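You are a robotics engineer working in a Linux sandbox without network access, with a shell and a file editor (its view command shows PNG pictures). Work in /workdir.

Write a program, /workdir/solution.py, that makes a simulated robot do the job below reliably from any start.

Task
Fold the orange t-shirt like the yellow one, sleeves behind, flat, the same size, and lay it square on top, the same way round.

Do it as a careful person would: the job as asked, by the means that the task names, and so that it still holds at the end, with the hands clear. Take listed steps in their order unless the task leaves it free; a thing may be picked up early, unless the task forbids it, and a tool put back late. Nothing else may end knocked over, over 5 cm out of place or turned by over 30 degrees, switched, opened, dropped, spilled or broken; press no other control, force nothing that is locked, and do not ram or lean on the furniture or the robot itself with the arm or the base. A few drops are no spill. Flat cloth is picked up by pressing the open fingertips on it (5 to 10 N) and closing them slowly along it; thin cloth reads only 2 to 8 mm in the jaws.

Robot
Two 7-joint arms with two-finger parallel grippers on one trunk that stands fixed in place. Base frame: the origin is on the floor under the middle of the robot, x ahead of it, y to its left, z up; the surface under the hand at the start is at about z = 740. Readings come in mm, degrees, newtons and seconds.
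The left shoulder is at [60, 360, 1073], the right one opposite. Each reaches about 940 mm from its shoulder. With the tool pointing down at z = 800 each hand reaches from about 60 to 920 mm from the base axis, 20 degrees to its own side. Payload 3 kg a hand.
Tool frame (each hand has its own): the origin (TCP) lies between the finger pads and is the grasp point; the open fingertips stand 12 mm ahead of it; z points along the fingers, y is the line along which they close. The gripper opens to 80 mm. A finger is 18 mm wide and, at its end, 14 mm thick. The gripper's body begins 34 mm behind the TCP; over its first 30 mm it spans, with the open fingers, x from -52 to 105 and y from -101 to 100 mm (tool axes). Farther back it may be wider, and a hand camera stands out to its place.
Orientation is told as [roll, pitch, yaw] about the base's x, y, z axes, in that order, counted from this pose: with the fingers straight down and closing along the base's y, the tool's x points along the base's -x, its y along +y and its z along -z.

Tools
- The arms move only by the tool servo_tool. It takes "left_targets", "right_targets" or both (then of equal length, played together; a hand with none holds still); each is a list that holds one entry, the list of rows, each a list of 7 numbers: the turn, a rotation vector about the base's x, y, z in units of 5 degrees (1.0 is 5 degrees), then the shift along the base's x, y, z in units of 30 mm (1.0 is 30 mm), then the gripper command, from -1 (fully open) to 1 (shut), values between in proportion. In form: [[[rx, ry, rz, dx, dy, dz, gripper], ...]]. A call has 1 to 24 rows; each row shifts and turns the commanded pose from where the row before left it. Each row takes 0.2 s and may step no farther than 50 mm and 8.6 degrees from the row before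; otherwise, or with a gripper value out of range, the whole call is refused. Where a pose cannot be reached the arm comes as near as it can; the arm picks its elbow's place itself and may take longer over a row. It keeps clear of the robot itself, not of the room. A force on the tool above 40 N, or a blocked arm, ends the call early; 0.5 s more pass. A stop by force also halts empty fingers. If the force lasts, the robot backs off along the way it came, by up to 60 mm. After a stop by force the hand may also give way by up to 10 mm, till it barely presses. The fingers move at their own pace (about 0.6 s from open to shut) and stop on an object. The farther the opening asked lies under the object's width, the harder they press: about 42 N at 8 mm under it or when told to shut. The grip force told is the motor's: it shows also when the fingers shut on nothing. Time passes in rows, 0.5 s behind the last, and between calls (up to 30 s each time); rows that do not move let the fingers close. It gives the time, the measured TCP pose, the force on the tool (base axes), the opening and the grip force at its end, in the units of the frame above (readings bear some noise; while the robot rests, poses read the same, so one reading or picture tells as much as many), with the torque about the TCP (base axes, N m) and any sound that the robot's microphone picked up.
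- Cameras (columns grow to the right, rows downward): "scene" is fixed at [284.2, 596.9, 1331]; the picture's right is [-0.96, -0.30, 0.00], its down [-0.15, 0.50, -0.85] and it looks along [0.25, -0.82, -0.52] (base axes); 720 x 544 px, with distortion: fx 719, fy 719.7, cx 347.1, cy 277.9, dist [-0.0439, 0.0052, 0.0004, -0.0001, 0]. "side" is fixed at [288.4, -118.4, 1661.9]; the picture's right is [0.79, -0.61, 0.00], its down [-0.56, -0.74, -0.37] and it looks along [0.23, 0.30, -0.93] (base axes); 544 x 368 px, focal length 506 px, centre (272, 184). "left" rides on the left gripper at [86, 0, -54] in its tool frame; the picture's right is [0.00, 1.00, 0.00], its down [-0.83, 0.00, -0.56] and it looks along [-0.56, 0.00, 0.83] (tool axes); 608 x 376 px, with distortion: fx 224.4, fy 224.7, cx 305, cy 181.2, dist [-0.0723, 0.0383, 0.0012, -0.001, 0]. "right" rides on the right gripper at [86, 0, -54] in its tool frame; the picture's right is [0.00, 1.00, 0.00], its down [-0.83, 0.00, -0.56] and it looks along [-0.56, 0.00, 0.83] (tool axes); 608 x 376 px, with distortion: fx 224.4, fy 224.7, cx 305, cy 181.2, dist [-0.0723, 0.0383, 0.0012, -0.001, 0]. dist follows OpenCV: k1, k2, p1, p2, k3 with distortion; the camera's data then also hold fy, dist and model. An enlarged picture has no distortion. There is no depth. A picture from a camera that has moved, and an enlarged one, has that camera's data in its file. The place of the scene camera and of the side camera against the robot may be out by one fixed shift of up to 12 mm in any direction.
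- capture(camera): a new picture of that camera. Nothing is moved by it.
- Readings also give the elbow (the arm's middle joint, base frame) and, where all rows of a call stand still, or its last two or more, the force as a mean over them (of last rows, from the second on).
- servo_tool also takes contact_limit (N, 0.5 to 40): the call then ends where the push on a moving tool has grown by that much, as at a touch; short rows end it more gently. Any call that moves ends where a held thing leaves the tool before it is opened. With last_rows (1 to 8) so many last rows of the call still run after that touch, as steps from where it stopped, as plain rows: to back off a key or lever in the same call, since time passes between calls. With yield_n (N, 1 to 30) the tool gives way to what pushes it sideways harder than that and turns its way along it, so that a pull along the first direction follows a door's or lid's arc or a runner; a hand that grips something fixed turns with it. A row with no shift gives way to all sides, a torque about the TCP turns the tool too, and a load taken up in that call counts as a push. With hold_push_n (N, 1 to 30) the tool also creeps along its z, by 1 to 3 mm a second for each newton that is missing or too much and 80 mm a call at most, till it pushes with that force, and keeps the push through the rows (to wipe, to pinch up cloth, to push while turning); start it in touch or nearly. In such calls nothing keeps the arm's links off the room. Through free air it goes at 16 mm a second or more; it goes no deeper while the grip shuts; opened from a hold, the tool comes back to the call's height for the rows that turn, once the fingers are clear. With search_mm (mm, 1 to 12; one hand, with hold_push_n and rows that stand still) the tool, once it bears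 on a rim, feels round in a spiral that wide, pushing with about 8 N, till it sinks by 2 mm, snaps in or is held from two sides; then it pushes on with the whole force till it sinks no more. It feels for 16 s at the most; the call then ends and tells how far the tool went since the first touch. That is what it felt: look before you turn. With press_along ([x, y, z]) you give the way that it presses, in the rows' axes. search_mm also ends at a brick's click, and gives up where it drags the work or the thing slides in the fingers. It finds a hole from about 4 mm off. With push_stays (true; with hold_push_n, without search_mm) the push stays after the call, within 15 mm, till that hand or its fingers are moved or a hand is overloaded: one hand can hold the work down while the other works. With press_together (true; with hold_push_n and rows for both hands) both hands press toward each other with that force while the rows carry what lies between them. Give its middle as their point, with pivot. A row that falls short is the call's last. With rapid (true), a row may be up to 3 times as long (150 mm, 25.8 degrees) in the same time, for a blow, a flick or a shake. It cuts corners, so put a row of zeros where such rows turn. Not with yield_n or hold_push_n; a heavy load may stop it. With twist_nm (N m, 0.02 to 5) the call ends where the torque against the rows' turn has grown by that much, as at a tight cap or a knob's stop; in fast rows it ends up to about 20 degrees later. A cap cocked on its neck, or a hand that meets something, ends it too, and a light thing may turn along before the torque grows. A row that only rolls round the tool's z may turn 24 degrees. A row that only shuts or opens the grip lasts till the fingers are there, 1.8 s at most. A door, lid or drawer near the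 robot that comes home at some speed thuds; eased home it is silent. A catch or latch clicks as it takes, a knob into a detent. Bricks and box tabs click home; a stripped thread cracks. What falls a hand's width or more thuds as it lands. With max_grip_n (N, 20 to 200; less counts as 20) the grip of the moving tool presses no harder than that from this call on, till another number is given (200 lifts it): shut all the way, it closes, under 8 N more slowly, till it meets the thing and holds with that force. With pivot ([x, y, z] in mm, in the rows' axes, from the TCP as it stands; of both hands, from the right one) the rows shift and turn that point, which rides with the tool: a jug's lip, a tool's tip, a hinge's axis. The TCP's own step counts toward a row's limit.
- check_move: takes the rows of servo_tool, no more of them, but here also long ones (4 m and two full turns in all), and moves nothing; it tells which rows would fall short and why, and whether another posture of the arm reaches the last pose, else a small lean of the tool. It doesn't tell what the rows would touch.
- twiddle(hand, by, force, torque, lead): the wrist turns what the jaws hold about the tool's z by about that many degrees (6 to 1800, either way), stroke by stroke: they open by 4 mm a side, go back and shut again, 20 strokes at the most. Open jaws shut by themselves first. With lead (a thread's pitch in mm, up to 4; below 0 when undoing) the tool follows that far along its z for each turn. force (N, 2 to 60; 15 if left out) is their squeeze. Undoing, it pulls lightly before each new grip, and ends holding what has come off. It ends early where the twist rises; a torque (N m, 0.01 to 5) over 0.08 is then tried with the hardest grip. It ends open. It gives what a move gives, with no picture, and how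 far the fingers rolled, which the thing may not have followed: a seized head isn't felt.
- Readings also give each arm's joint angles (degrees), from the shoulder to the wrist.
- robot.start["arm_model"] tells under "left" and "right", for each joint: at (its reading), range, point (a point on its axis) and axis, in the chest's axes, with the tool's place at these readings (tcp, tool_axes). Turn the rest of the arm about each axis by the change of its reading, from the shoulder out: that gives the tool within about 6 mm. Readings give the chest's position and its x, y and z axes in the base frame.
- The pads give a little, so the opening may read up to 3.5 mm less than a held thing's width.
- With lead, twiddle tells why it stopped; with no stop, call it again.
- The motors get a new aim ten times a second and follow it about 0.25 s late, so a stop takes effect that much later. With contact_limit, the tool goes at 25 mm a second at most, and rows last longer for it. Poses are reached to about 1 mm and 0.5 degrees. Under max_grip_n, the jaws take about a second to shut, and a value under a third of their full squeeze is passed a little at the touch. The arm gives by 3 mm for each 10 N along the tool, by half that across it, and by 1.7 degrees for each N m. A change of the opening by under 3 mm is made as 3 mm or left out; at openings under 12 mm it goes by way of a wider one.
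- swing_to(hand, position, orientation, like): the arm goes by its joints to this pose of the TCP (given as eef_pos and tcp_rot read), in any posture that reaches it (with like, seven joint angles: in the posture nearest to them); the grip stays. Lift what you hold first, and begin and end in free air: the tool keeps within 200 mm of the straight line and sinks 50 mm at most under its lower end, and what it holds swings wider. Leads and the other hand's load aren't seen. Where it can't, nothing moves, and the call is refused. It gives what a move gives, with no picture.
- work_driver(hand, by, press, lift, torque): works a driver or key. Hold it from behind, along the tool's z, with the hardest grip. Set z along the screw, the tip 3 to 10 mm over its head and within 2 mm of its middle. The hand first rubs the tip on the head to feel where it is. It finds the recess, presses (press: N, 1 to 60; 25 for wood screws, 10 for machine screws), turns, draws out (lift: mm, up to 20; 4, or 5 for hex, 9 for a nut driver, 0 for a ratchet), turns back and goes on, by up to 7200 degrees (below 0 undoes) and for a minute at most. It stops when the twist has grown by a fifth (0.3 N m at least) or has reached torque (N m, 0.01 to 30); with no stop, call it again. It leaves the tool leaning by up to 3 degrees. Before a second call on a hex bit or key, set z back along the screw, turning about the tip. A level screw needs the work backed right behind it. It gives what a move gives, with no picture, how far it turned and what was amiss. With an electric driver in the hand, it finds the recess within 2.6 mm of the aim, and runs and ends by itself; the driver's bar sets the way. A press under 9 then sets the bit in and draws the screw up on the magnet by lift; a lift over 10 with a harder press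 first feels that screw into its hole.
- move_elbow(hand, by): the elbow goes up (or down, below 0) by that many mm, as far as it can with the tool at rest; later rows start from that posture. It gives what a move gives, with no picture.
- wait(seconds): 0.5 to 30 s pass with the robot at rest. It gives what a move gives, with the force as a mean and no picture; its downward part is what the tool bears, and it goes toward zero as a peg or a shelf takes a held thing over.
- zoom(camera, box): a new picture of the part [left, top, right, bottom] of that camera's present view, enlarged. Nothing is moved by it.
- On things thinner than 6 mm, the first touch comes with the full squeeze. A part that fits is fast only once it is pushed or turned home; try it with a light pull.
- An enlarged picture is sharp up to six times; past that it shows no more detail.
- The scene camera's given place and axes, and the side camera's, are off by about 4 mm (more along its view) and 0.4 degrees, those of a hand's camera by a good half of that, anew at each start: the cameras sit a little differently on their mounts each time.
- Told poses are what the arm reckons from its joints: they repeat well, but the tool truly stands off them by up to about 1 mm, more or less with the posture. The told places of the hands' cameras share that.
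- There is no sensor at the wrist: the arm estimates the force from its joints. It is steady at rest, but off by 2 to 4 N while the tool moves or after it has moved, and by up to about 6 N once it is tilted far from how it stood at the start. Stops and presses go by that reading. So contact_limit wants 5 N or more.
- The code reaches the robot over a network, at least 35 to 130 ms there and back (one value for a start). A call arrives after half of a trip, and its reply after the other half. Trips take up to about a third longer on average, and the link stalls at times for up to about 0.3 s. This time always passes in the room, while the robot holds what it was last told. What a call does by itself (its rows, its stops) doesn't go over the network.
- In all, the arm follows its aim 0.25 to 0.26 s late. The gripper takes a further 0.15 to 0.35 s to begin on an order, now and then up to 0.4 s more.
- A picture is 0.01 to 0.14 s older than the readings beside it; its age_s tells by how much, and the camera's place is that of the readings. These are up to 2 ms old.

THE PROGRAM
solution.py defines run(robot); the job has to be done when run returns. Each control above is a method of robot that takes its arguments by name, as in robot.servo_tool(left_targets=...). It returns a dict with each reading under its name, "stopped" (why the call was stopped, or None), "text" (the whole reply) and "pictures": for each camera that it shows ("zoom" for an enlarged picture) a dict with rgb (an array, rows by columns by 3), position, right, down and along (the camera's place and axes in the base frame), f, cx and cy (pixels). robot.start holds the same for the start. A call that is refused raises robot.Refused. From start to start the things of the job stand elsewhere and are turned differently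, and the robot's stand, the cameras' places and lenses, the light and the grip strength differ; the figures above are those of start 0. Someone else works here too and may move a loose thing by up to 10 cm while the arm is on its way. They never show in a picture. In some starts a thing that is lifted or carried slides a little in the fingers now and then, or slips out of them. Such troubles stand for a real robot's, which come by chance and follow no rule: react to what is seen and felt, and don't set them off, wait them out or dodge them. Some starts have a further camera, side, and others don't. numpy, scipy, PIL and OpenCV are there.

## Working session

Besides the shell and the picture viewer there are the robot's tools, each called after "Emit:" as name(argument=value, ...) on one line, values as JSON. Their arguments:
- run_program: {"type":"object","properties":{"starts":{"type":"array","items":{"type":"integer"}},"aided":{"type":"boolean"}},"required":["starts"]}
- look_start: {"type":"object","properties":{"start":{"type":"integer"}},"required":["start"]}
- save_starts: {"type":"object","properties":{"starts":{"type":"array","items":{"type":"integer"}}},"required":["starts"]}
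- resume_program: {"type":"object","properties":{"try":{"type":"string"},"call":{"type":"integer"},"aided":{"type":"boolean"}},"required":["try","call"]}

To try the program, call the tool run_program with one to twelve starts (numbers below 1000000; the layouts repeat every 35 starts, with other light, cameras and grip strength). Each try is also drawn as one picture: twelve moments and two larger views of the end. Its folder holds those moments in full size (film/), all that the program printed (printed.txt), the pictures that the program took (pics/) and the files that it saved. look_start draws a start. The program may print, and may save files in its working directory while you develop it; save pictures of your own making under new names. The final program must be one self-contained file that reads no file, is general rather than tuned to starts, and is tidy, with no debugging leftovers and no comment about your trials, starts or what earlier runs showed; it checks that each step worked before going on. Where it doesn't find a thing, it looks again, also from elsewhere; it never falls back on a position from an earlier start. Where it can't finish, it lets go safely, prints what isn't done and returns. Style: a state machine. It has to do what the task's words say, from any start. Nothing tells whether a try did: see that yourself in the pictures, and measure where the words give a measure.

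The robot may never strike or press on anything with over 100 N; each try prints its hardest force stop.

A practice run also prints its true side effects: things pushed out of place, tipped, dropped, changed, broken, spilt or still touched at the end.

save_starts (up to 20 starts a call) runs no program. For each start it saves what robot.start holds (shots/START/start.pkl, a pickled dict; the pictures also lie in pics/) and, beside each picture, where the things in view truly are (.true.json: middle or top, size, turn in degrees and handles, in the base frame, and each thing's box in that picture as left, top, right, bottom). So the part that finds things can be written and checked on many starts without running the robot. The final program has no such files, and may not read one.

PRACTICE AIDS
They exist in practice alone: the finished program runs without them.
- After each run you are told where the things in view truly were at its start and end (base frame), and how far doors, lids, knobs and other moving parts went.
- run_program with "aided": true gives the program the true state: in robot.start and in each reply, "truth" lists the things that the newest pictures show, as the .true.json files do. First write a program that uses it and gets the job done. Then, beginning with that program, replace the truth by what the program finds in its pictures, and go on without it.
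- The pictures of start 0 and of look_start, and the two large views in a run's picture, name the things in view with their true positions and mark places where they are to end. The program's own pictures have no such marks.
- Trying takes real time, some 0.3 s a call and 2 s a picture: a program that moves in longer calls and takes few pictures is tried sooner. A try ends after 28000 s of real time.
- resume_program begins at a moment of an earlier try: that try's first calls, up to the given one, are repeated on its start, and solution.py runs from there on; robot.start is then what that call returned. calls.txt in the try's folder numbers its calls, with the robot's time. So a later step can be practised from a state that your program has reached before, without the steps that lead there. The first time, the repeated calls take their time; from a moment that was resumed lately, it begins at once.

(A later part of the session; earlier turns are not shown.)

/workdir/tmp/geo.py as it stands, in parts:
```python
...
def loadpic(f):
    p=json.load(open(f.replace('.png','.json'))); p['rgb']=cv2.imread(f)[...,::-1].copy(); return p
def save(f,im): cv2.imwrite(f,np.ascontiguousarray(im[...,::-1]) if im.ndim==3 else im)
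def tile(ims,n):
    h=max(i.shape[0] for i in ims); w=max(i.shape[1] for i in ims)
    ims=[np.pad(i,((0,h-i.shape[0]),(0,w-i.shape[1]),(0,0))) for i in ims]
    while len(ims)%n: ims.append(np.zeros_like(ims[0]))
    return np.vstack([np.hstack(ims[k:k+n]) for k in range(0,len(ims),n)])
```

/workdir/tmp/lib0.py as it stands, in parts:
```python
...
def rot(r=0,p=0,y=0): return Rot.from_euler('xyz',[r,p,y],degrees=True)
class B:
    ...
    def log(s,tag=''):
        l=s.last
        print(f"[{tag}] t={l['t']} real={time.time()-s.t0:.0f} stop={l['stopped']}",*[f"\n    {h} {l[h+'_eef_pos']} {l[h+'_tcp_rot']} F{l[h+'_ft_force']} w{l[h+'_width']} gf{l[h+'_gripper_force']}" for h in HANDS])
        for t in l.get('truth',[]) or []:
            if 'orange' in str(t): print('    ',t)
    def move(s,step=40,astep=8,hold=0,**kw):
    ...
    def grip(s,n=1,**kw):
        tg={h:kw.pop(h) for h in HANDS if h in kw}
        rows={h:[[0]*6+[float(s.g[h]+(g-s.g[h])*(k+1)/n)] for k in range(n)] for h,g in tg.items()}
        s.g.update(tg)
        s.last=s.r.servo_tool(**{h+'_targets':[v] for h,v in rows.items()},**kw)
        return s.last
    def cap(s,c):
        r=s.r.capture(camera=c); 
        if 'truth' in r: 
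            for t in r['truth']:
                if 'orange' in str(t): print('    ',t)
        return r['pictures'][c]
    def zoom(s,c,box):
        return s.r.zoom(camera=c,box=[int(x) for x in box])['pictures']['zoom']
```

```bash
cd /workdir; ls runs/004_start0 runs/004_start0/*/; cat runs/004_start0/calls.txt; cut -c1-250 runs/004_start0/printed.txt | grep -v "orange t"
```

```text
runs/004_start0:
calls.txt
film
film.png
pics
printed.txt
solution.py

runs/004_start0/film/:
00_0s.png
01_5s.png
02_5s.png
03_10s.png
04_10s.png
05_13s.png
06_13s.png
07_19s.png
08_19s.png
09_19s.png
10_19s.png
11_20s.png

runs/004_start0/pics/:
000_left.json
000_left.png
000_right.json
000_right.png
000_scene.json
000_scene.png
000_side.json
000_side.png
002_left.json
002_left.png
003_right.json
003_right.png
004_zoom.json
004_zoom.png
005_zoom.json
005_zoom.png
006_zoom.json
006_zoom.png
014_scene.json
014_scene.png
015_side.json
015_side.png
019_scene.json
019_scene.png
020_side.json
020_side.png
021_left.json
021_left.png
1 2.5 s servo_tool
2 2.6 s capture
3 2.7 s capture
4 2.8 s zoom
5 2.9 s zoom
6 3.0 s zoom
7 5.1 s servo_tool
8 6.2 s servo_tool
9 7.4 s servo_tool
10 10.3 s servo_tool
11 13.1 s servo_tool
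12 13.2 s capture
13 13.3 s capture
14 15.6 s servo_tool
15 19.4 s servo_tool
16 19.4 s capture
17 19.5 s capture
18 19.6 s capture
dict_keys(['stopped', 'text', 't', 'left_eef_pos', 'left_tcp_rot', 'left_ft_force', 'left_moment', 'left_width', 'left_gripper_force', 'left_joint angles', 'left_elbow', 'right_eef_pos', 'right_tcp_rot', 'right_ft_force', 'right_moment', 'right_width
['Refused', 'start']
[above] t=2.5 real=2 stop=None 
    left [560.1, 302.8, 1050.9] [0.0, 29.8, -0.2] F[-0.6, 0.3, 0.7] w79.9 gf0.1 
    right [559.7, -21.1, 1050.7] [0.1, 29.9, -0.1] F[0.2, -0.3, -1.4] w79.9 gf0.0
dict_keys(['stopped', 'text', 't', 'left_eef_pos', 'left_tcp_rot', 'left_ft_force', 'left_moment', 'left_width', 'left_gripper_force', 'left_joint angles', 'left_elbow', 'right_eef_pos', 'right_tcp_rot', 'right_ft_force', 'right_moment', 'right_width
t: 2.5
left_eef_pos: [560.1, 302.8, 1050.9]
left_tcp_rot: [0.0, 29.8, -0.2]
left_ft_force: [-0.6, 0.3, 0.7]
left_moment: [-0.14, 0.05, 0.03]
left_width: 79.9
left_gripper_force: 0.1
left_joint angles: [4.9, 12.1, 0.6, 103.3, 2.5, 94.2, 4.9]
left_elbow: [206.9, 347.1, 1365.0]
right_eef_pos: [559.7, -21.1, 1050.7]
right_tcp_rot: [0.1, 29.9, -0.1]
right_ft_force: [0.2, -0.3, -1.4]
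right_moment: [0.04, 0.2, 0.03]
right_width: 79.9
right_gripper_force: 0.0
right_joint angles: [18.4, 28.8, 13.9, 80.5, 8.9, 97.0, 31.4]
right_elbow: [265.1, -271.1, 1310.8]
left joints allow a turn about the tool's z of: [210.0, -110.0]
right joints allow a turn about the tool's z of: [90.0, -280.0]
chest position: [0.1, 0.1, 1072.9]
chest axes: [[1.0, 0.0, 0.0], [0.0, 1.0, 0.0], [0.0, 0.0, 1.0]]
dict_keys([])
[cap] t=2.5 real=3 stop=None 
    left [560.1, 302.8, 1050.9] [0.0, 29.8, -0.2] F[-0.6, 0.3, 0.7] w79.9 gf0.1 
    right [559.7, -21.1, 1050.7] [0.1, 29.9, -0.1] F[0.2, -0.3, -1.4] w79.9 gf0.0
{'position': array([ 512. ,  302.4, 1140.7]), 'right': array([0.002 , 1.    , 0.0013]), 'down': array([ 0.9971, -0.0021,  0.077 ]), 'along': array([ 0.077 ,  0.0011, -0.9971]), 'f': 393.5, 'cx': 303.5, 'cy': 182.2, 'age_s': 0.016, 'rgb': (378, 608, 3
[zoom] t=2.5 real=5 stop=None 
    left [560.1, 302.8, 1050.9] [0.0, 29.8, -0.2] F[-0.6, 0.3, 0.7] w79.9 gf0.1 
    right [559.7, -21.1, 1050.7] [0.1, 29.9, -0.1] F[0.2, -0.3, -1.4] w79.9 gf0.0
{'position': array([ 512.2,  -21. , 1141.3]), 'right': array([5.0e-04, 1.0e+00, 1.7e-03]), 'down': array([ 9.972e-01, -7.000e-04,  7.570e-02]), 'along': array([ 0.0757,  0.0017, -0.9972]), 'f': 218.3, 'cx': 303.7, 'cy': 182.3, 'age_s': 0.036, 'rgb': 
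[zoom] t=2.5 real=6 stop=None 
    left [560.1, 302.8, 1050.9] [0.0, 29.8, -0.2] F[-0.6, 0.3, 0.7] w79.9 gf0.1 
    right [559.7, -21.1, 1050.7] [0.1, 29.9, -0.1] F[0.2, -0.3, -1.4] w79.9 gf0.0
[over] t=5.1 real=8 stop=None 
    left [449.1, 400.7, 1098.7] [0.0, 0.2, 0.2] F[0.2, -0.6, -0.6] w79.9 gf0.0 
    right [519.2, 170.3, 849.6] [-0.4, 0.3, 0.0] F[-1.0, -0.6, -2.4] w79.9 gf0.1
[over] t=6.2 real=13 stop=stopped in row 2 (right hand): the force on the tool passed its limit at 40 N (the readings are from after the stop); the commanded pose is now the measured one 
    left [449.5, 400.1, 1098.7] [0.0, 0.3, 0.1] F[-0.6, -0.6, 0.0] w79.9 gf0.0 
    right [520.9, 165.2, 792.7] [0.2, 0.3, 0.0] F[-0.3, -0.3, 0.7] w79.9 gf0.1
[down] t=7.4 real=20 stop=stopped in row 1 (right hand): the force on the tool changed by as much as was asked; the commanded pose now lies on the row's line, as far along as the tool got 
    left [449.5, 400.0, 1098.8] [0.0, 0.3, 0.1] F[-0.8, -0.4, -0.2] w79.9 gf0.1 
    right [520.9, 165.9, 790.5] [0.6, 0.1, 0.0] F[0.8, 0.1, 1.5] w79.9 gf0.1
[grip] t=10.3 real=39 stop=None 
    left [449.6, 400.0, 1098.7] [0.0, 0.3, 0.1] F[-0.8, -0.4, -0.3] w79.9 gf0.1 
    right [520.5, 165.5, 787.1] [0.3, 0.3, -0.2] F[0.7, 0.3, -1.6] w0.0 gf29.2
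[lift] t=13.1 real=45 stop=None 
    left [449.5, 400.0, 1098.8] [0.0, 0.3, 0.1] F[-0.7, -0.8, -0.9] w79.9 gf0.2 
    right [520.1, 51.3, 999.6] [0.0, -0.1, 0.3] F[1.1, -1.1, -1.2] w0.0 gf29.4
[lift] t=15.6 real=50 stop=None 
    left [449.6, 400.0, 1098.7] [0.0, 0.3, 0.1] F[-0.5, -0.5, -0.9] w79.9 gf0.1 
    right [519.6, -0.3, 1349.3] [0.2, 0.0, -0.2] F[-0.3, -0.6, -2.3] w0.0 gf29.4
[look] t=19.4 real=54 stop=None 
    left [499.6, 350.5, 1099.9] [-0.2, -0.1, -90.0] F[-2.5, -1.0, -0.3] w79.9 gf0.0 
    right [520.2, -0.1, 1349.2] [0.0, 0.1, -0.2] F[-0.1, -1.6, -1.4] w0.0 gf29.9
```

View /workdir/runs/004_start0/film.png

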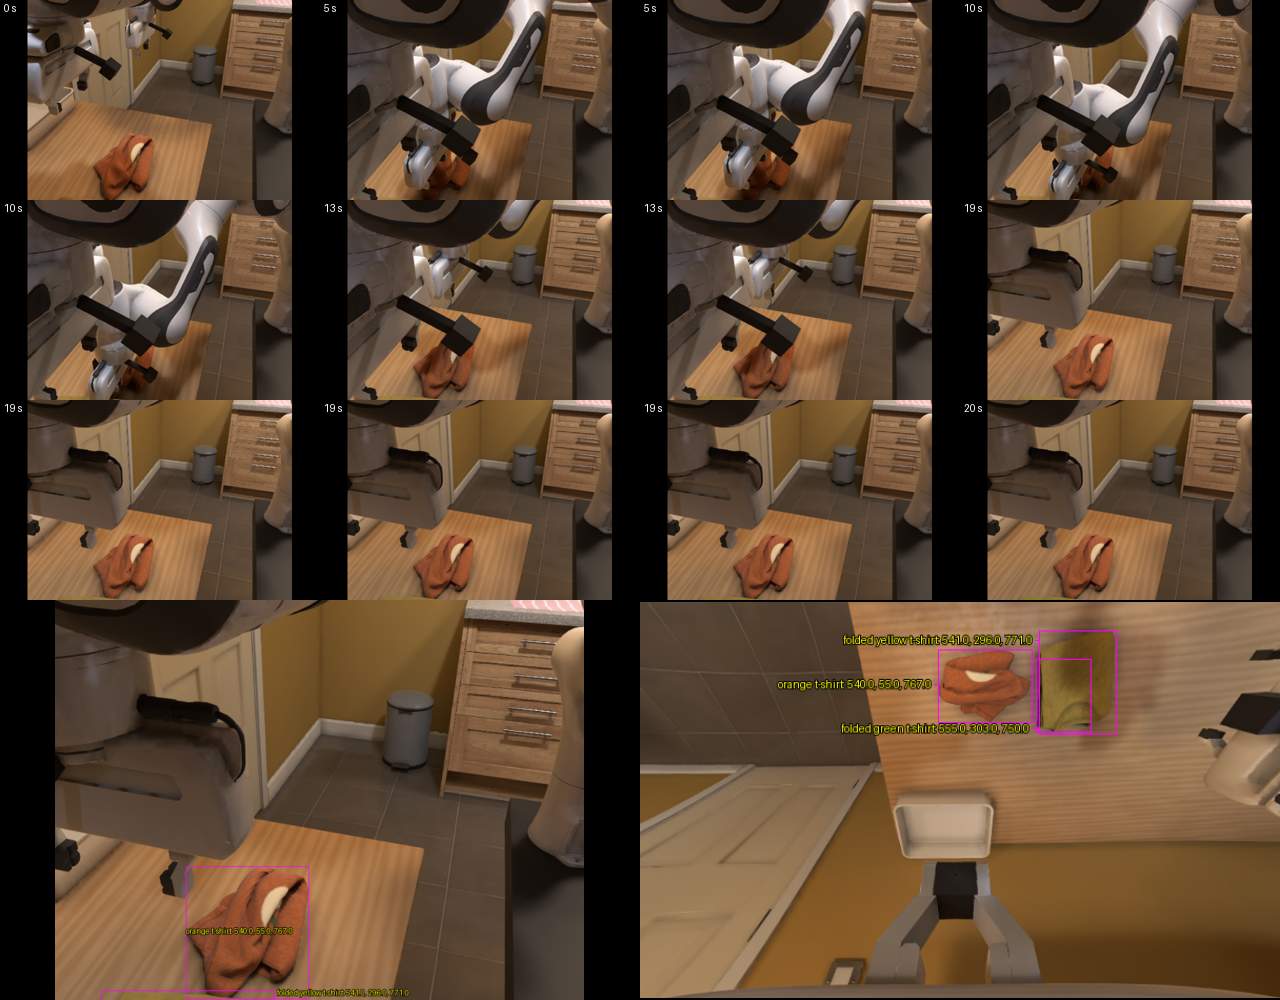

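```bash
cd /workdir; python3 -c "
import sys; sys.path.insert(0,'tmp')
from geo import *
d='runs/004_start0/pics/'
ims=[loadpic(d+f)['rgb'] for f in ['002_left.png','003_right.png','004_zoom.png','005_zoom.png','006_zoom.png','021_left.png']]
save('tmp/a.png',tile(ims,2))
"; cat runs/004_start0/pics/00[456]_zoom.json
```

```text
{"position": [512.0, 302.4, 1140.7], "right": [0.002, 1.0, 0.0013], "down": [0.9971, -0.0021, 0.077], "along": [0.077, 0.0011, -0.9971], "f": 393.5, "cx": 303.5, "cy": 182.2, "age_s": 0.016}{"position": [512.2, -21.0, 1141.3], "right": [0.0006, 1.0, 0.0018], "down": [0.9972, -0.0008, 0.0757], "along": [0.0757, 0.0017, -0.9972], "f": 392.0, "cx": 267.0, "cy": 182.2, "age_s": 0.046}{"position": [512.2, -21.0, 1141.3], "right": [0.0005, 1.0, 0.0017], "down": [0.9972, -0.0007, 0.0757], "along": [0.0757, 0.0017, -0.9972], "f": 218.3, "cx": 303.7, "cy": 182.3, "age_s": 0.036}
```

View /workdir/tmp/a.png

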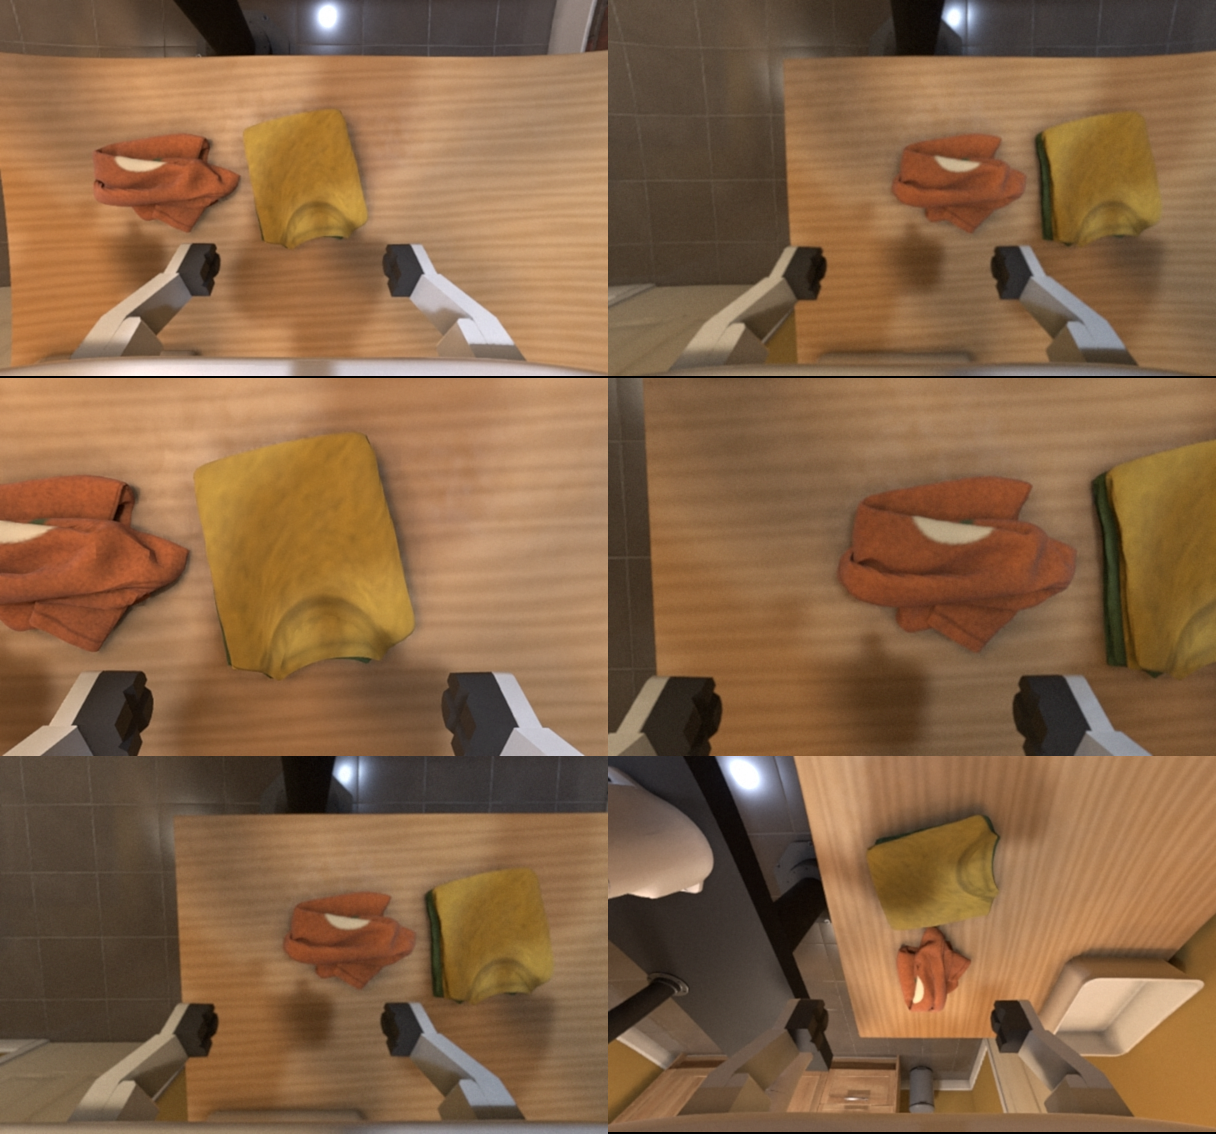

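```bash
cd /workdir; cat tmp/lib0.py > solution.py; cat >> solution.py <<'E'
def run(robot):
    b=B(robot)
    T=[t for t in robot.start['truth'] if 'orange' in t['name']][0]
    c=np.array(T['centre']); q=np.array(T['corners']); 
    k=np.argmax(q[:,0]); p=q[k]
    d=(c-p)[:2]; d/=np.linalg.norm(d)
    g=p[:2]+d*20
    r=b.move(left=([450,450,1100],rot(0,0,0)),right=([c[0],c[1],930],rot(0,30,0))); b.log('above')
    b.cap('right')
    b.zoom('right',[150,60,450,300])
    b.g['right']=-0.3
    b.move(right=([*g,800],rot(0,0,0))); b.log('over')
    b.cap('right')
    b.move(right=([*g,745],None),contact_limit=6); b.log('down')
    b.grip(n=8,right=1,hold_push_n=6); b.log('grip')
    b.cap('right')
    b.move(right=([*g,900],rot())); b.log('lift')
    b.cap('scene'); b.cap('side')
    b.move(right=([550,-50,1350],rot())); b.log('lift')
    b.move(left=([550,350,1150],rot(0,-45,-90))); b.log('look')
    b.cap('scene'); b.cap('side'); b.cap('left')
    b.zoom('left',[150,0,450,376])
    b.move(right=([550,-50,1350],rot(0,0,90))); b.log('turn')
    b.cap('scene'); b.cap('side'); b.cap('left')
E
```

```text
(no output)
```

Emit:
run_program(starts=[0,2,4,6], aided=true)

```text
start 0: the program ran to its end; ended at 29 s after 21 calls; force stops 0; side effects: child tee is still touched; picture: runs/005_start0/film.png
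truly, at the start (base frame, mm): orange t-shirt middle [540.0, 55.0, 768.0], its own corners (two of the hem, then the upper outer ends) [[545.0, 98.0, 742.0], [528.0, 29.0, 741.0], [608.0, 72.0, 751.0], [575.0, 125.0, 741.0]], the middle of its top edge [578.0, 108.0, 754.0], 19% lying open; folded yellow t-shirt middle [542.0, 304.0, 771.0], turned -78.0 degrees; folded green t-shirt middle [555.0, 305.0, 750.0], turned -81.0 degrees
truly, at the end (base frame, mm): orange t-shirt middle [546.0, -80.0, 1121.0], its own corners (two of the hem, then the upper outer ends) [[598.0, -62.0, 902.0], [595.0, -20.0, 1064.0], [550.0, -63.0, 1349.0], [511.0, -145.0, 924.0]], the middle of its top edge [505.0, -11.0, 1143.0], 11% lying open; folded yellow t-shirt middle [542.0, 304.0, 771.0], turned -78.0 degrees; folded green t-shirt middle [555.0, 305.0, 750.0], turned -81.0 degrees
65.0]], 'top_z': 1364.0, 'own_corners': [[532.0, -102.0, 905.0], [575.0, -103.0, 1065.0], [540.0, -50.0, 1349.0], [460.0, -12.0, 927.0]], 'lies_open': 0.1, 'neck': [590.0, 1.0, 1147.0]}
     {'name': 'orange t-shirt', 'centre': [521.0, -47.0, 1123.0], 'corners': [[606.0, 17.0, 1198.0], [448.0, -19.0, 921.0], [461.0, -87.0, 972.0], [574.0, -103.0, 1064.0]], 'top_z': 1364.0, 'own_corners': [[531.0, -101.0, 903.0], [574.0, -103.0, 1064.0], [540.0, -50.0, 1349.0], [459.0, -12.0, 926.0]], 'lies_open': 0.1, 'neck': [590.0, 1.0, 1146.0]}
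     {'name': 'orange t-shirt', 'centre': [521.0, -47.0, 1124.0], 'corners': [[606.0, 16.0, 1199.0], [449.0, -19.0, 921.0], [467.0, -91.0, 983.0], [575.0, -103.0, 1065.0]], 'top_z': 1364.0, 'own_corners': [[531.0, -101.0, 904.0], [575.0, -103.0, 1065.0], [540.0, -50.0, 1349.0], [460.0, -12.0, 926.0]], 'lies_open': 0.1, 'neck': [590.0, 0.0, 1147.0]}
[turn] t=28.9 real=169 stop=None 
    left [549.2, 351.8, 1149.2] [-0.3, -45.1, -89.7] F[-0.4, -1.6, 0.8] w79.9 gf0.0 
    right [549.9, -50.5, 1350.6] [-0.1, 0.0, 89.7] F[1.3, 0.1, -1.7] w4.8 gf42.4
     {'name': 'orange t-shirt', 'centre': [549.0, -81.0, 1121.0], 'corners': [[594.0, -17.0, 1064.0], [489.0, 3.0, 1193.0], [529.0, -162.0, 919.0], [602.0, -136.0, 961.0]], 'top_z': 1363.0, 'own_corners': [[604.0, -58.0, 903.0], [594.0, -17.0, 1064.0], [550.0, -64.0, 1349.0], [521.0, -150.0, 924.0]], 'lies_open': 0.11, 'neck': [504.0, -15.0, 1141.0]}
     {'name': 'orange t-shirt', 'centre': [548.0, -81.0, 1121.0], 'corners': [[593.0, -17.0, 1064.0], [489.0, 4.0, 1194.0], [522.0, -156.0, 928.0], [601.0, -136.0, 961.0]], 'top_z': 1363.0, 'own_corners': [[602.0, -58.0, 903.0], [593.0, -17.0, 1064.0], [550.0, -64.0, 1349.0], [520.0, -150.0, 925.0]], 'lies_open': 0.11, 'neck': [503.0, -15.0, 1142.0]}
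     {'name': 'orange t-shirt', 'centre': [547.0, -80.0, 1121.0], 'corners': [[593.0, -18.0, 1064.0], [489.0, 5.0, 1194.0], [525.0, -160.0, 919.0], [598.0, -137.0, 961.0]], 'top_z': 1363.0, 'own_corners': [[600.0, -59.0, 903.0], [593.0, -18.0, 1064.0], [550.0, -63.0, 1349.0], [517.0, -148.0, 924.0]], 'lies_open': 0.11, 'neck': [503.0, -13.0, 1142.0]}
     {'name': 'orange t-shirt', 'centre': [546.0, -80.0, 1121.0], 'corners': [[594.0, -19.0, 1064.0], [491.0, 6.0, 1194.0], [515.0, -153.0, 927.0], [594.0, -138.0, 961.0]], 'top_z': 1363.0, 'own_corners': [[598.0, -61.0, 902.0], [594.0, -19.0, 1064.0], [550.0, -63.0, 1349.0], [513.0, -146.0, 924.0]], 'lies_open': 0.11, 'neck': [504.0, -12.0, 1143.0]}

start 2: the program ran to its end; ended at 28 s after 21 calls; force stops 0; side effects: child tee is still touched; picture: runs/005_start2/film.png
truly, at the start (base frame, mm): orange t-shirt middle [580.0, -239.0, 768.0], its own corners (two of the hem, then the upper outer ends) [[594.0, -198.0, 742.0], [563.0, -261.0, 741.0], [649.0, -236.0, 751.0], [629.0, -177.0, 741.0]], the middle of its top edge [628.0, -195.0, 754.0], 19% lying open; folded yellow t-shirt middle [566.0, 64.0, 771.0], turned -100.0 degrees; folded green t-shirt middle [575.0, 50.0, 750.0], turned -103.0 degrees
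truly, at the end (base frame, mm): orange t-shirt middle [550.0, -75.0, 1119.0], its own corners (two of the hem, then the upper outer ends) [[605.0, -64.0, 904.0], [482.0, -59.0, 1070.0], [551.0, -62.0, 1348.0], [529.0, -122.0, 915.0]], the middle of its top edge [514.0, -27.0, 1125.0], 11% lying open
], 'top_z': 1361.0, 'own_corners': [[533.0, -105.0, 905.0], [542.0, 20.0, 1071.0], [541.0, -51.0, 1348.0], [479.0, -28.0, 916.0]], 'lies_open': 0.11, 'neck': [573.0, -11.0, 1126.0]}
     {'name': 'orange t-shirt', 'centre': [524.0, -50.0, 1120.0], 'corners': [[536.0, 41.0, 1048.0], [458.0, -76.0, 963.0], [573.0, -117.0, 989.0], [597.0, -35.0, 1169.0]], 'top_z': 1361.0, 'own_corners': [[533.0, -103.0, 906.0], [541.0, 20.0, 1071.0], [541.0, -50.0, 1348.0], [478.0, -28.0, 916.0]], 'lies_open': 0.11, 'neck': [572.0, -10.0, 1126.0]}
     {'name': 'orange t-shirt', 'centre': [524.0, -49.0, 1120.0], 'corners': [[535.0, 41.0, 1048.0], [458.0, -76.0, 963.0], [573.0, -116.0, 989.0], [596.0, -35.0, 1169.0]], 'top_z': 1361.0, 'own_corners': [[534.0, -102.0, 906.0], [541.0, 20.0, 1071.0], [541.0, -50.0, 1348.0], [476.0, -27.0, 916.0]], 'lies_open': 0.11, 'neck': [571.0, -11.0, 1126.0]}
[turn] t=27.6 real=158 stop=None 
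    left [550.6, 350.1, 1149.2] [0.0, -45.1, -90.1] F[-1.4, -0.3, -1.1] w80.0 gf0.1 
    right [549.9, -49.6, 1349.7] [0.2, -0.2, 89.6] F[-0.7, -0.9, -1.5] w4.8 gf37.9
     {'name': 'orange t-shirt', 'centre': [551.0, -76.0, 1119.0], 'corners': [[538.0, -4.0, 1167.0], [462.0, -63.0, 1046.0], [581.0, -142.0, 962.0], [619.0, -27.0, 988.0]], 'top_z': 1361.0, 'own_corners': [[606.0, -66.0, 904.0], [481.0, -60.0, 1069.0], [550.0, -62.0, 1348.0], [530.0, -124.0, 915.0]], 'lies_open': 0.11, 'neck': [513.0, -28.0, 1124.0]}
     {'name': 'orange t-shirt', 'centre': [551.0, -76.0, 1119.0], 'corners': [[538.0, -4.0, 1168.0], [462.0, -63.0, 1046.0], [582.0, -141.0, 962.0], [618.0, -26.0, 988.0]], 'top_z': 1361.0, 'own_corners': [[606.0, -65.0, 905.0], [482.0, -60.0, 1070.0], [550.0, -62.0, 1348.0], [530.0, -123.0, 915.0]], 'lies_open': 0.11, 'neck': [513.0, -28.0, 1125.0]}
     {'name': 'orange t-shirt', 'centre': [551.0, -76.0, 1119.0], 'corners': [[538.0, -3.0, 1168.0], [462.0, -62.0, 1046.0], [582.0, -141.0, 962.0], [620.0, -31.0, 979.0]], 'top_z': 1361.0, 'own_corners': [[606.0, -64.0, 905.0], [482.0, -60.0, 1069.0], [550.0, -62.0, 1348.0], [530.0, -123.0, 915.0]], 'lies_open': 0.11, 'neck': [513.0, -28.0, 1125.0]}
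     {'name': 'orange t-shirt', 'centre': [550.0, -75.0, 1119.0], 'corners': [[538.0, -3.0, 1168.0], [462.0, -62.0, 1046.0], [582.0, -141.0, 961.0], [619.0, -31.0, 978.0]], 'top_z': 1361.0, 'own_corners': [[605.0, -64.0, 904.0], [482.0, -59.0, 1069.0], [551.0, -62.0, 1348.0], [529.0, -123.0, 915.0]], 'lies_open': 0.11, 'neck': [514.0, -27.0, 1124.0]}

start 4: the program ran to its end; ended at 28 s after 21 calls; force stops 0; side effects: child tee is still touched; picture: runs/005_start4/film.png
truly, at the start (base frame, mm): orange t-shirt middle [546.0, -100.0, 768.0], its own corners (two of the hem, then the upper outer ends) [[538.0, -57.0, 742.0], [543.0, -127.0, 741.0], [605.0, -62.0, 751.0], [557.0, -21.0, 741.0]], the middle of its top edge [566.0, -37.0, 754.0], 19% lying open; folded yellow t-shirt middle [559.0, 317.0, 771.0], turned -82.0 degrees; folded green t-shirt middle [572.0, 316.0, 750.0], turned -85.0 degrees
truly, at the end (base frame, mm): orange t-shirt middle [553.0, -75.0, 1111.0], its own corners (two of the hem, then the upper outer ends) [[575.0, -22.0, 890.0], [523.0, -5.0, 1053.0], [551.0, -58.0, 1343.0], [546.0, -144.0, 914.0]], the middle of its top edge [493.0, -30.0, 1132.0], 11% lying open; folded yellow t-shirt middle [559.0, 317.0, 771.0], turned -82.0 degrees; folded green t-shirt middle [572.0, 316.0, 750.0], turned -85.0 degrees
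33.0, 1053.0]], 'top_z': 1357.0, 'own_corners': [[570.0, -84.0, 891.0], [597.0, -33.0, 1053.0], [543.0, -50.0, 1343.0], [455.0, -32.0, 917.0]], 'lies_open': 0.11, 'neck': [576.0, 4.0, 1134.0]}
     {'name': 'orange t-shirt', 'centre': [524.0, -51.0, 1113.0], 'corners': [[589.0, 23.0, 1186.0], [441.0, -47.0, 914.0], [511.0, -136.0, 952.0], [597.0, -34.0, 1054.0]], 'top_z': 1358.0, 'own_corners': [[569.0, -84.0, 891.0], [597.0, -34.0, 1054.0], [543.0, -50.0, 1343.0], [455.0, -32.0, 917.0]], 'lies_open': 0.11, 'neck': [576.0, 4.0, 1135.0]}
     {'name': 'orange t-shirt', 'centre': [523.0, -51.0, 1113.0], 'corners': [[589.0, 23.0, 1186.0], [441.0, -47.0, 914.0], [511.0, -136.0, 952.0], [597.0, -34.0, 1054.0]], 'top_z': 1358.0, 'own_corners': [[569.0, -84.0, 891.0], [597.0, -34.0, 1054.0], [543.0, -50.0, 1343.0], [456.0, -33.0, 917.0]], 'lies_open': 0.11, 'neck': [576.0, 4.0, 1135.0]}
[turn] t=27.7 real=163 stop=None 
    left [550.5, 348.8, 1149.7] [0.1, -44.8, -89.9] F[-1.2, 0.5, -0.8] w80.0 gf0.1 
    right [551.2, -49.9, 1350.3] [-0.1, 0.1, 89.9] F[-0.2, 0.5, -0.6] w6.7 gf8.8
     {'name': 'orange t-shirt', 'centre': [554.0, -74.0, 1111.0], 'corners': [[522.0, -6.0, 1052.0], [472.0, -21.0, 1183.0], [574.0, -156.0, 916.0], [641.0, -62.0, 950.0]], 'top_z': 1357.0, 'own_corners': [[575.0, -19.0, 890.0], [522.0, -6.0, 1052.0], [551.0, -58.0, 1342.0], [550.0, -144.0, 914.0]], 'lies_open': 0.11, 'neck': [492.0, -32.0, 1132.0]}
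     {'name': 'orange t-shirt', 'centre': [554.0, -74.0, 1111.0], 'corners': [[521.0, -7.0, 1052.0], [472.0, -21.0, 1184.0], [573.0, -155.0, 916.0], [640.0, -62.0, 950.0]], 'top_z': 1357.0, 'own_corners': [[575.0, -19.0, 890.0], [521.0, -7.0, 1052.0], [551.0, -58.0, 1342.0], [550.0, -143.0, 914.0]], 'lies_open': 0.11, 'neck': [492.0, -32.0, 1132.0]}
     {'name': 'orange t-shirt', 'centre': [553.0, -74.0, 1111.0], 'corners': [[522.0, -6.0, 1053.0], [472.0, -20.0, 1184.0], [572.0, -155.0, 917.0], [640.0, -63.0, 951.0]], 'top_z': 1358.0, 'own_corners': [[574.0, -20.0, 890.0], [522.0, -6.0, 1053.0], [551.0, -58.0, 1343.0], [549.0, -144.0, 914.0]], 'lies_open': 0.11, 'neck': [492.0, -31.0, 1132.0]}
     {'name': 'orange t-shirt', 'centre': [553.0, -75.0, 1111.0], 'corners': [[523.0, -5.0, 1053.0], [473.0, -19.0, 1184.0], [570.0, -156.0, 916.0], [639.0, -65.0, 950.0]], 'top_z': 1358.0, 'own_corners': [[574.0, -21.0, 890.0], [523.0, -5.0, 1053.0], [551.0, -58.0, 1343.0], [547.0, -144.0, 914.0]], 'lies_open': 0.11, 'neck': [492.0, -30.0, 1132.0]}

start 6: the program ran to its end; ended at 26 s after 21 calls; force stops 0; side effects: child tee is still touched; picture: runs/005_start6/film.png
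truly, at the start (base frame, mm): orange t-shirt middle [427.0, -176.0, 768.0], its own corners (two of the hem, then the upper outer ends) [[444.0, -136.0, 742.0], [409.0, -197.0, 741.0], [497.0, -178.0, 751.0], [480.0, -118.0, 741.0]], the middle of its top edge [478.0, -136.0, 754.0], 20% lying open; folded yellow t-shirt middle [413.0, 202.0, 771.0], turned -95.0 degrees; folded green t-shirt middle [422.0, 188.0, 750.0], turned -98.0 degrees
truly, at the end (base frame, mm): orange t-shirt middle [553.0, -79.0, 1117.0], its own corners (two of the hem, then the upper outer ends) [[605.0, -59.0, 903.0], [573.0, -11.0, 1065.0], [551.0, -65.0, 1350.0], [540.0, -140.0, 915.0]], the middle of its top edge [514.0, -29.0, 1123.0], 11% lying open; folded yellow t-shirt middle [413.0, 202.0, 771.0], turned -95.0 degrees; folded green t-shirt middle [422.0, 188.0, 750.0], turned -98.0 degrees
'top_z': 1363.0, 'own_corners': [[530.0, -104.0, 907.0], [582.0, -81.0, 1068.0], [537.0, -51.0, 1352.0], [460.0, -28.0, 919.0]], 'lies_open': 0.11, 'neck': [573.0, -13.0, 1128.0]}
     {'name': 'orange t-shirt', 'centre': [520.0, -49.0, 1121.0], 'corners': [[543.0, 29.0, 1054.0], [452.0, -38.0, 926.0], [538.0, -111.0, 923.0], [599.0, -35.0, 1172.0]], 'top_z': 1363.0, 'own_corners': [[530.0, -102.0, 906.0], [582.0, -81.0, 1068.0], [537.0, -51.0, 1352.0], [461.0, -28.0, 919.0]], 'lies_open': 0.11, 'neck': [573.0, -13.0, 1127.0]}
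     {'name': 'orange t-shirt', 'centre': [520.0, -49.0, 1121.0], 'corners': [[543.0, 30.0, 1054.0], [452.0, -38.0, 926.0], [539.0, -110.0, 923.0], [599.0, -34.0, 1171.0]], 'top_z': 1363.0, 'own_corners': [[531.0, -102.0, 906.0], [583.0, -80.0, 1068.0], [537.0, -51.0, 1352.0], [461.0, -28.0, 919.0]], 'lies_open': 0.11, 'neck': [573.0, -12.0, 1127.0]}
[turn] t=26.0 real=159 stop=None 
    left [550.1, 349.9, 1149.4] [-0.4, -44.9, -89.8] F[0.9, -0.6, 2.1] w80.0 gf0.1 
    right [550.6, -50.4, 1349.4] [-0.1, -0.2, 89.9] F[-0.8, -0.3, -2.5] w4.7 gf36.1
     {'name': 'orange t-shirt', 'centre': [553.0, -79.0, 1117.0], 'corners': [[536.0, -2.0, 1167.0], [474.0, -60.0, 1048.0], [549.0, -149.0, 910.0], [613.0, -98.0, 946.0]], 'top_z': 1361.0, 'own_corners': [[606.0, -62.0, 903.0], [578.0, -12.0, 1065.0], [551.0, -65.0, 1350.0], [538.0, -141.0, 915.0]], 'lies_open': 0.11, 'neck': [514.0, -28.0, 1123.0]}
     {'name': 'orange t-shirt', 'centre': [553.0, -79.0, 1117.0], 'corners': [[535.0, -2.0, 1167.0], [475.0, -61.0, 1048.0], [551.0, -149.0, 910.0], [614.0, -97.0, 946.0]], 'top_z': 1361.0, 'own_corners': [[607.0, -60.0, 903.0], [576.0, -11.0, 1065.0], [551.0, -65.0, 1350.0], [540.0, -141.0, 915.0]], 'lies_open': 0.11, 'neck': [513.0, -28.0, 1123.0]}
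     {'name': 'orange t-shirt', 'centre': [553.0, -79.0, 1117.0], 'corners': [[535.0, -2.0, 1167.0], [475.0, -61.0, 1048.0], [553.0, -148.0, 910.0], [615.0, -95.0, 946.0]], 'top_z': 1361.0, 'own_corners': [[607.0, -59.0, 904.0], [574.0, -11.0, 1066.0], [551.0, -65.0, 1350.0], [541.0, -140.0, 915.0]], 'lies_open': 0.11, 'neck': [514.0, -29.0, 1123.0]}
     {'name': 'orange t-shirt', 'centre': [553.0, -79.0, 1117.0], 'corners': [[536.0, -2.0, 1167.0], [475.0, -61.0, 1048.0], [552.0, -148.0, 910.0], [615.0, -95.0, 946.0]], 'top_z': 1361.0, 'own_corners': [[606.0, -59.0, 904.0], [573.0, -11.0, 1065.0], [551.0, -65.0, 1350.0], [541.0, -140.0, 915.0]], 'lies_open': 0.11, 'neck': [514.0, -29.0, 1123.0]}
```

```bash
cd /workdir; cut -c1-250 runs/005_start0/printed.txt | grep -v "orange t"; ls runs/005_start0/pics; cat > tmp/show.py <<'E'
import sys; sys.path.insert(0,'/workdir/tmp')
from geo import *
import os
d=sys.argv[1]; pat=sys.argv[2] if len(sys.argv)>2 else '*'; n=int(sys.argv[3]) if len(sys.argv)>3 else 3; sc=float(sys.argv[4]) if len(sys.argv)>4 else 1
fs=[]
for q in pat.split(','): fs+=glob.glob(f'{d}/{q}.png')
ims=[]
for f in sorted(set(fs)):
    im=cv2.imread(f)[...,::-1].copy()
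    if sc!=1: im=cv2.resize(im,None,fx=sc,fy=sc,interpolation=cv2.INTER_AREA)
    cv2.putText(im,(f.split('/')[1]+' ' if '*' in d else '')+os.path.basename(f)[:-4],(5,15),0,0.5,(0,255,255),1); ims.append(im)
save('/workdir/tmp/a.png',tile(ims,n))
E
python3 tmp/show.py runs/005_start0/pics '0[0-9][1-9]_right,*zoom,0[12]*_left,0[12]*_side' 3
```

```text
[above] t=2.9 real=3 stop=None 
    left [450.1, 449.3, 1100.3] [0.0, 0.0, 0.0] F[-1.0, -0.9, 0.9] w79.9 gf0.0 
    right [539.4, 55.6, 930.2] [0.0, 30.1, 0.0] F[0.5, 0.4, -1.6] w79.9 gf0.1
[over] t=4.6 real=6 stop=None 
    left [450.2, 449.5, 1100.3] [0.0, 0.0, 0.0] F[-0.6, -0.7, 0.8] w79.9 gf0.0 
    right [617.7, 82.2, 800.2] [0.1, 0.2, -0.1] F[0.1, 0.3, -0.6] w51.9 gf0.0
[down] t=7.5 real=18 stop=stopped in row 2 (right hand): the force on the tool changed by as much as was asked; the commanded pose now lies on the row's line, as far along as the tool got 
    left [450.0, 449.4, 1100.4] [0.0, 0.0, 0.0] F[-1.0, -1.1, 0.7] w79.9 gf0.1 
    right [619.1, 81.9, 754.9] [0.1, 0.1, -0.1] F[1.1, 0.0, 0.1] w51.9 gf0.0
[grip] t=16.1 real=76 stop=None 
    left [450.0, 449.3, 1100.5] [0.0, 0.0, 0.0] F[-0.9, -1.0, 0.5] w79.9 gf0.0 
    right [620.1, 82.4, 753.4] [-0.2, -0.2, -0.2] F[0.9, -1.4, 5.5] w7.3 gf4.9
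[lift] t=17.6 real=89 stop=None 
    left [450.3, 449.4, 1100.3] [0.0, 0.0, 0.0] F[-1.1, -0.9, 0.6] w79.9 gf0.2 
    right [616.3, 81.7, 895.7] [0.3, -0.1, 0.3] F[0.3, -1.5, 0.1] w7.1 gf4.2
[lift] t=21.5 real=115 stop=None 
    left [450.1, 449.4, 1100.4] [0.0, 0.0, 0.0] F[-1.7, -1.0, 0.3] w79.9 gf0.1 
    right [550.8, -49.3, 1350.8] [0.0, 0.2, 0.0] F[0.8, 0.0, -0.1] w7.1 gf4.4
[look] t=25.4 real=136 stop=None 
    left [549.1, 351.7, 1149.0] [0.0, -45.1, -90.0] F[-0.3, -2.1, 1.2] w79.9 gf0.2 
    right [550.8, -49.3, 1350.6] [0.0, 0.2, 0.0] F[1.3, 0.3, 0.4] w7.1 gf4.0
[turn] t=28.9 real=169 stop=None 
    left [549.2, 351.8, 1149.2] [-0.3, -45.1, -89.7] F[-0.4, -1.6, 0.8] w79.9 gf0.0 
    right [549.9, -50.5, 1350.6] [-0.1, 0.0, 89.7] F[1.3, 0.1, -1.7] w4.8 gf42.4
000_left.json
000_left.png
000_right.json
000_right.png
000_scene.json
000_scene.png
000_side.json
000_side.png
002_right.json
002_right.png
003_zoom.json
003_zoom.png
005_right.json
005_right.png
010_right.json
010_right.png
012_scene.json
012_scene.png
013_side.json
013_side.png
017_scene.json
017_scene.png
018_side.json
018_side.png
019_left.json
019_left.png
020_zoom.json
020_zoom.png
022_scene.json
022_scene.png
023_side.json
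023_side.png
024_left.json
024_left.png
```

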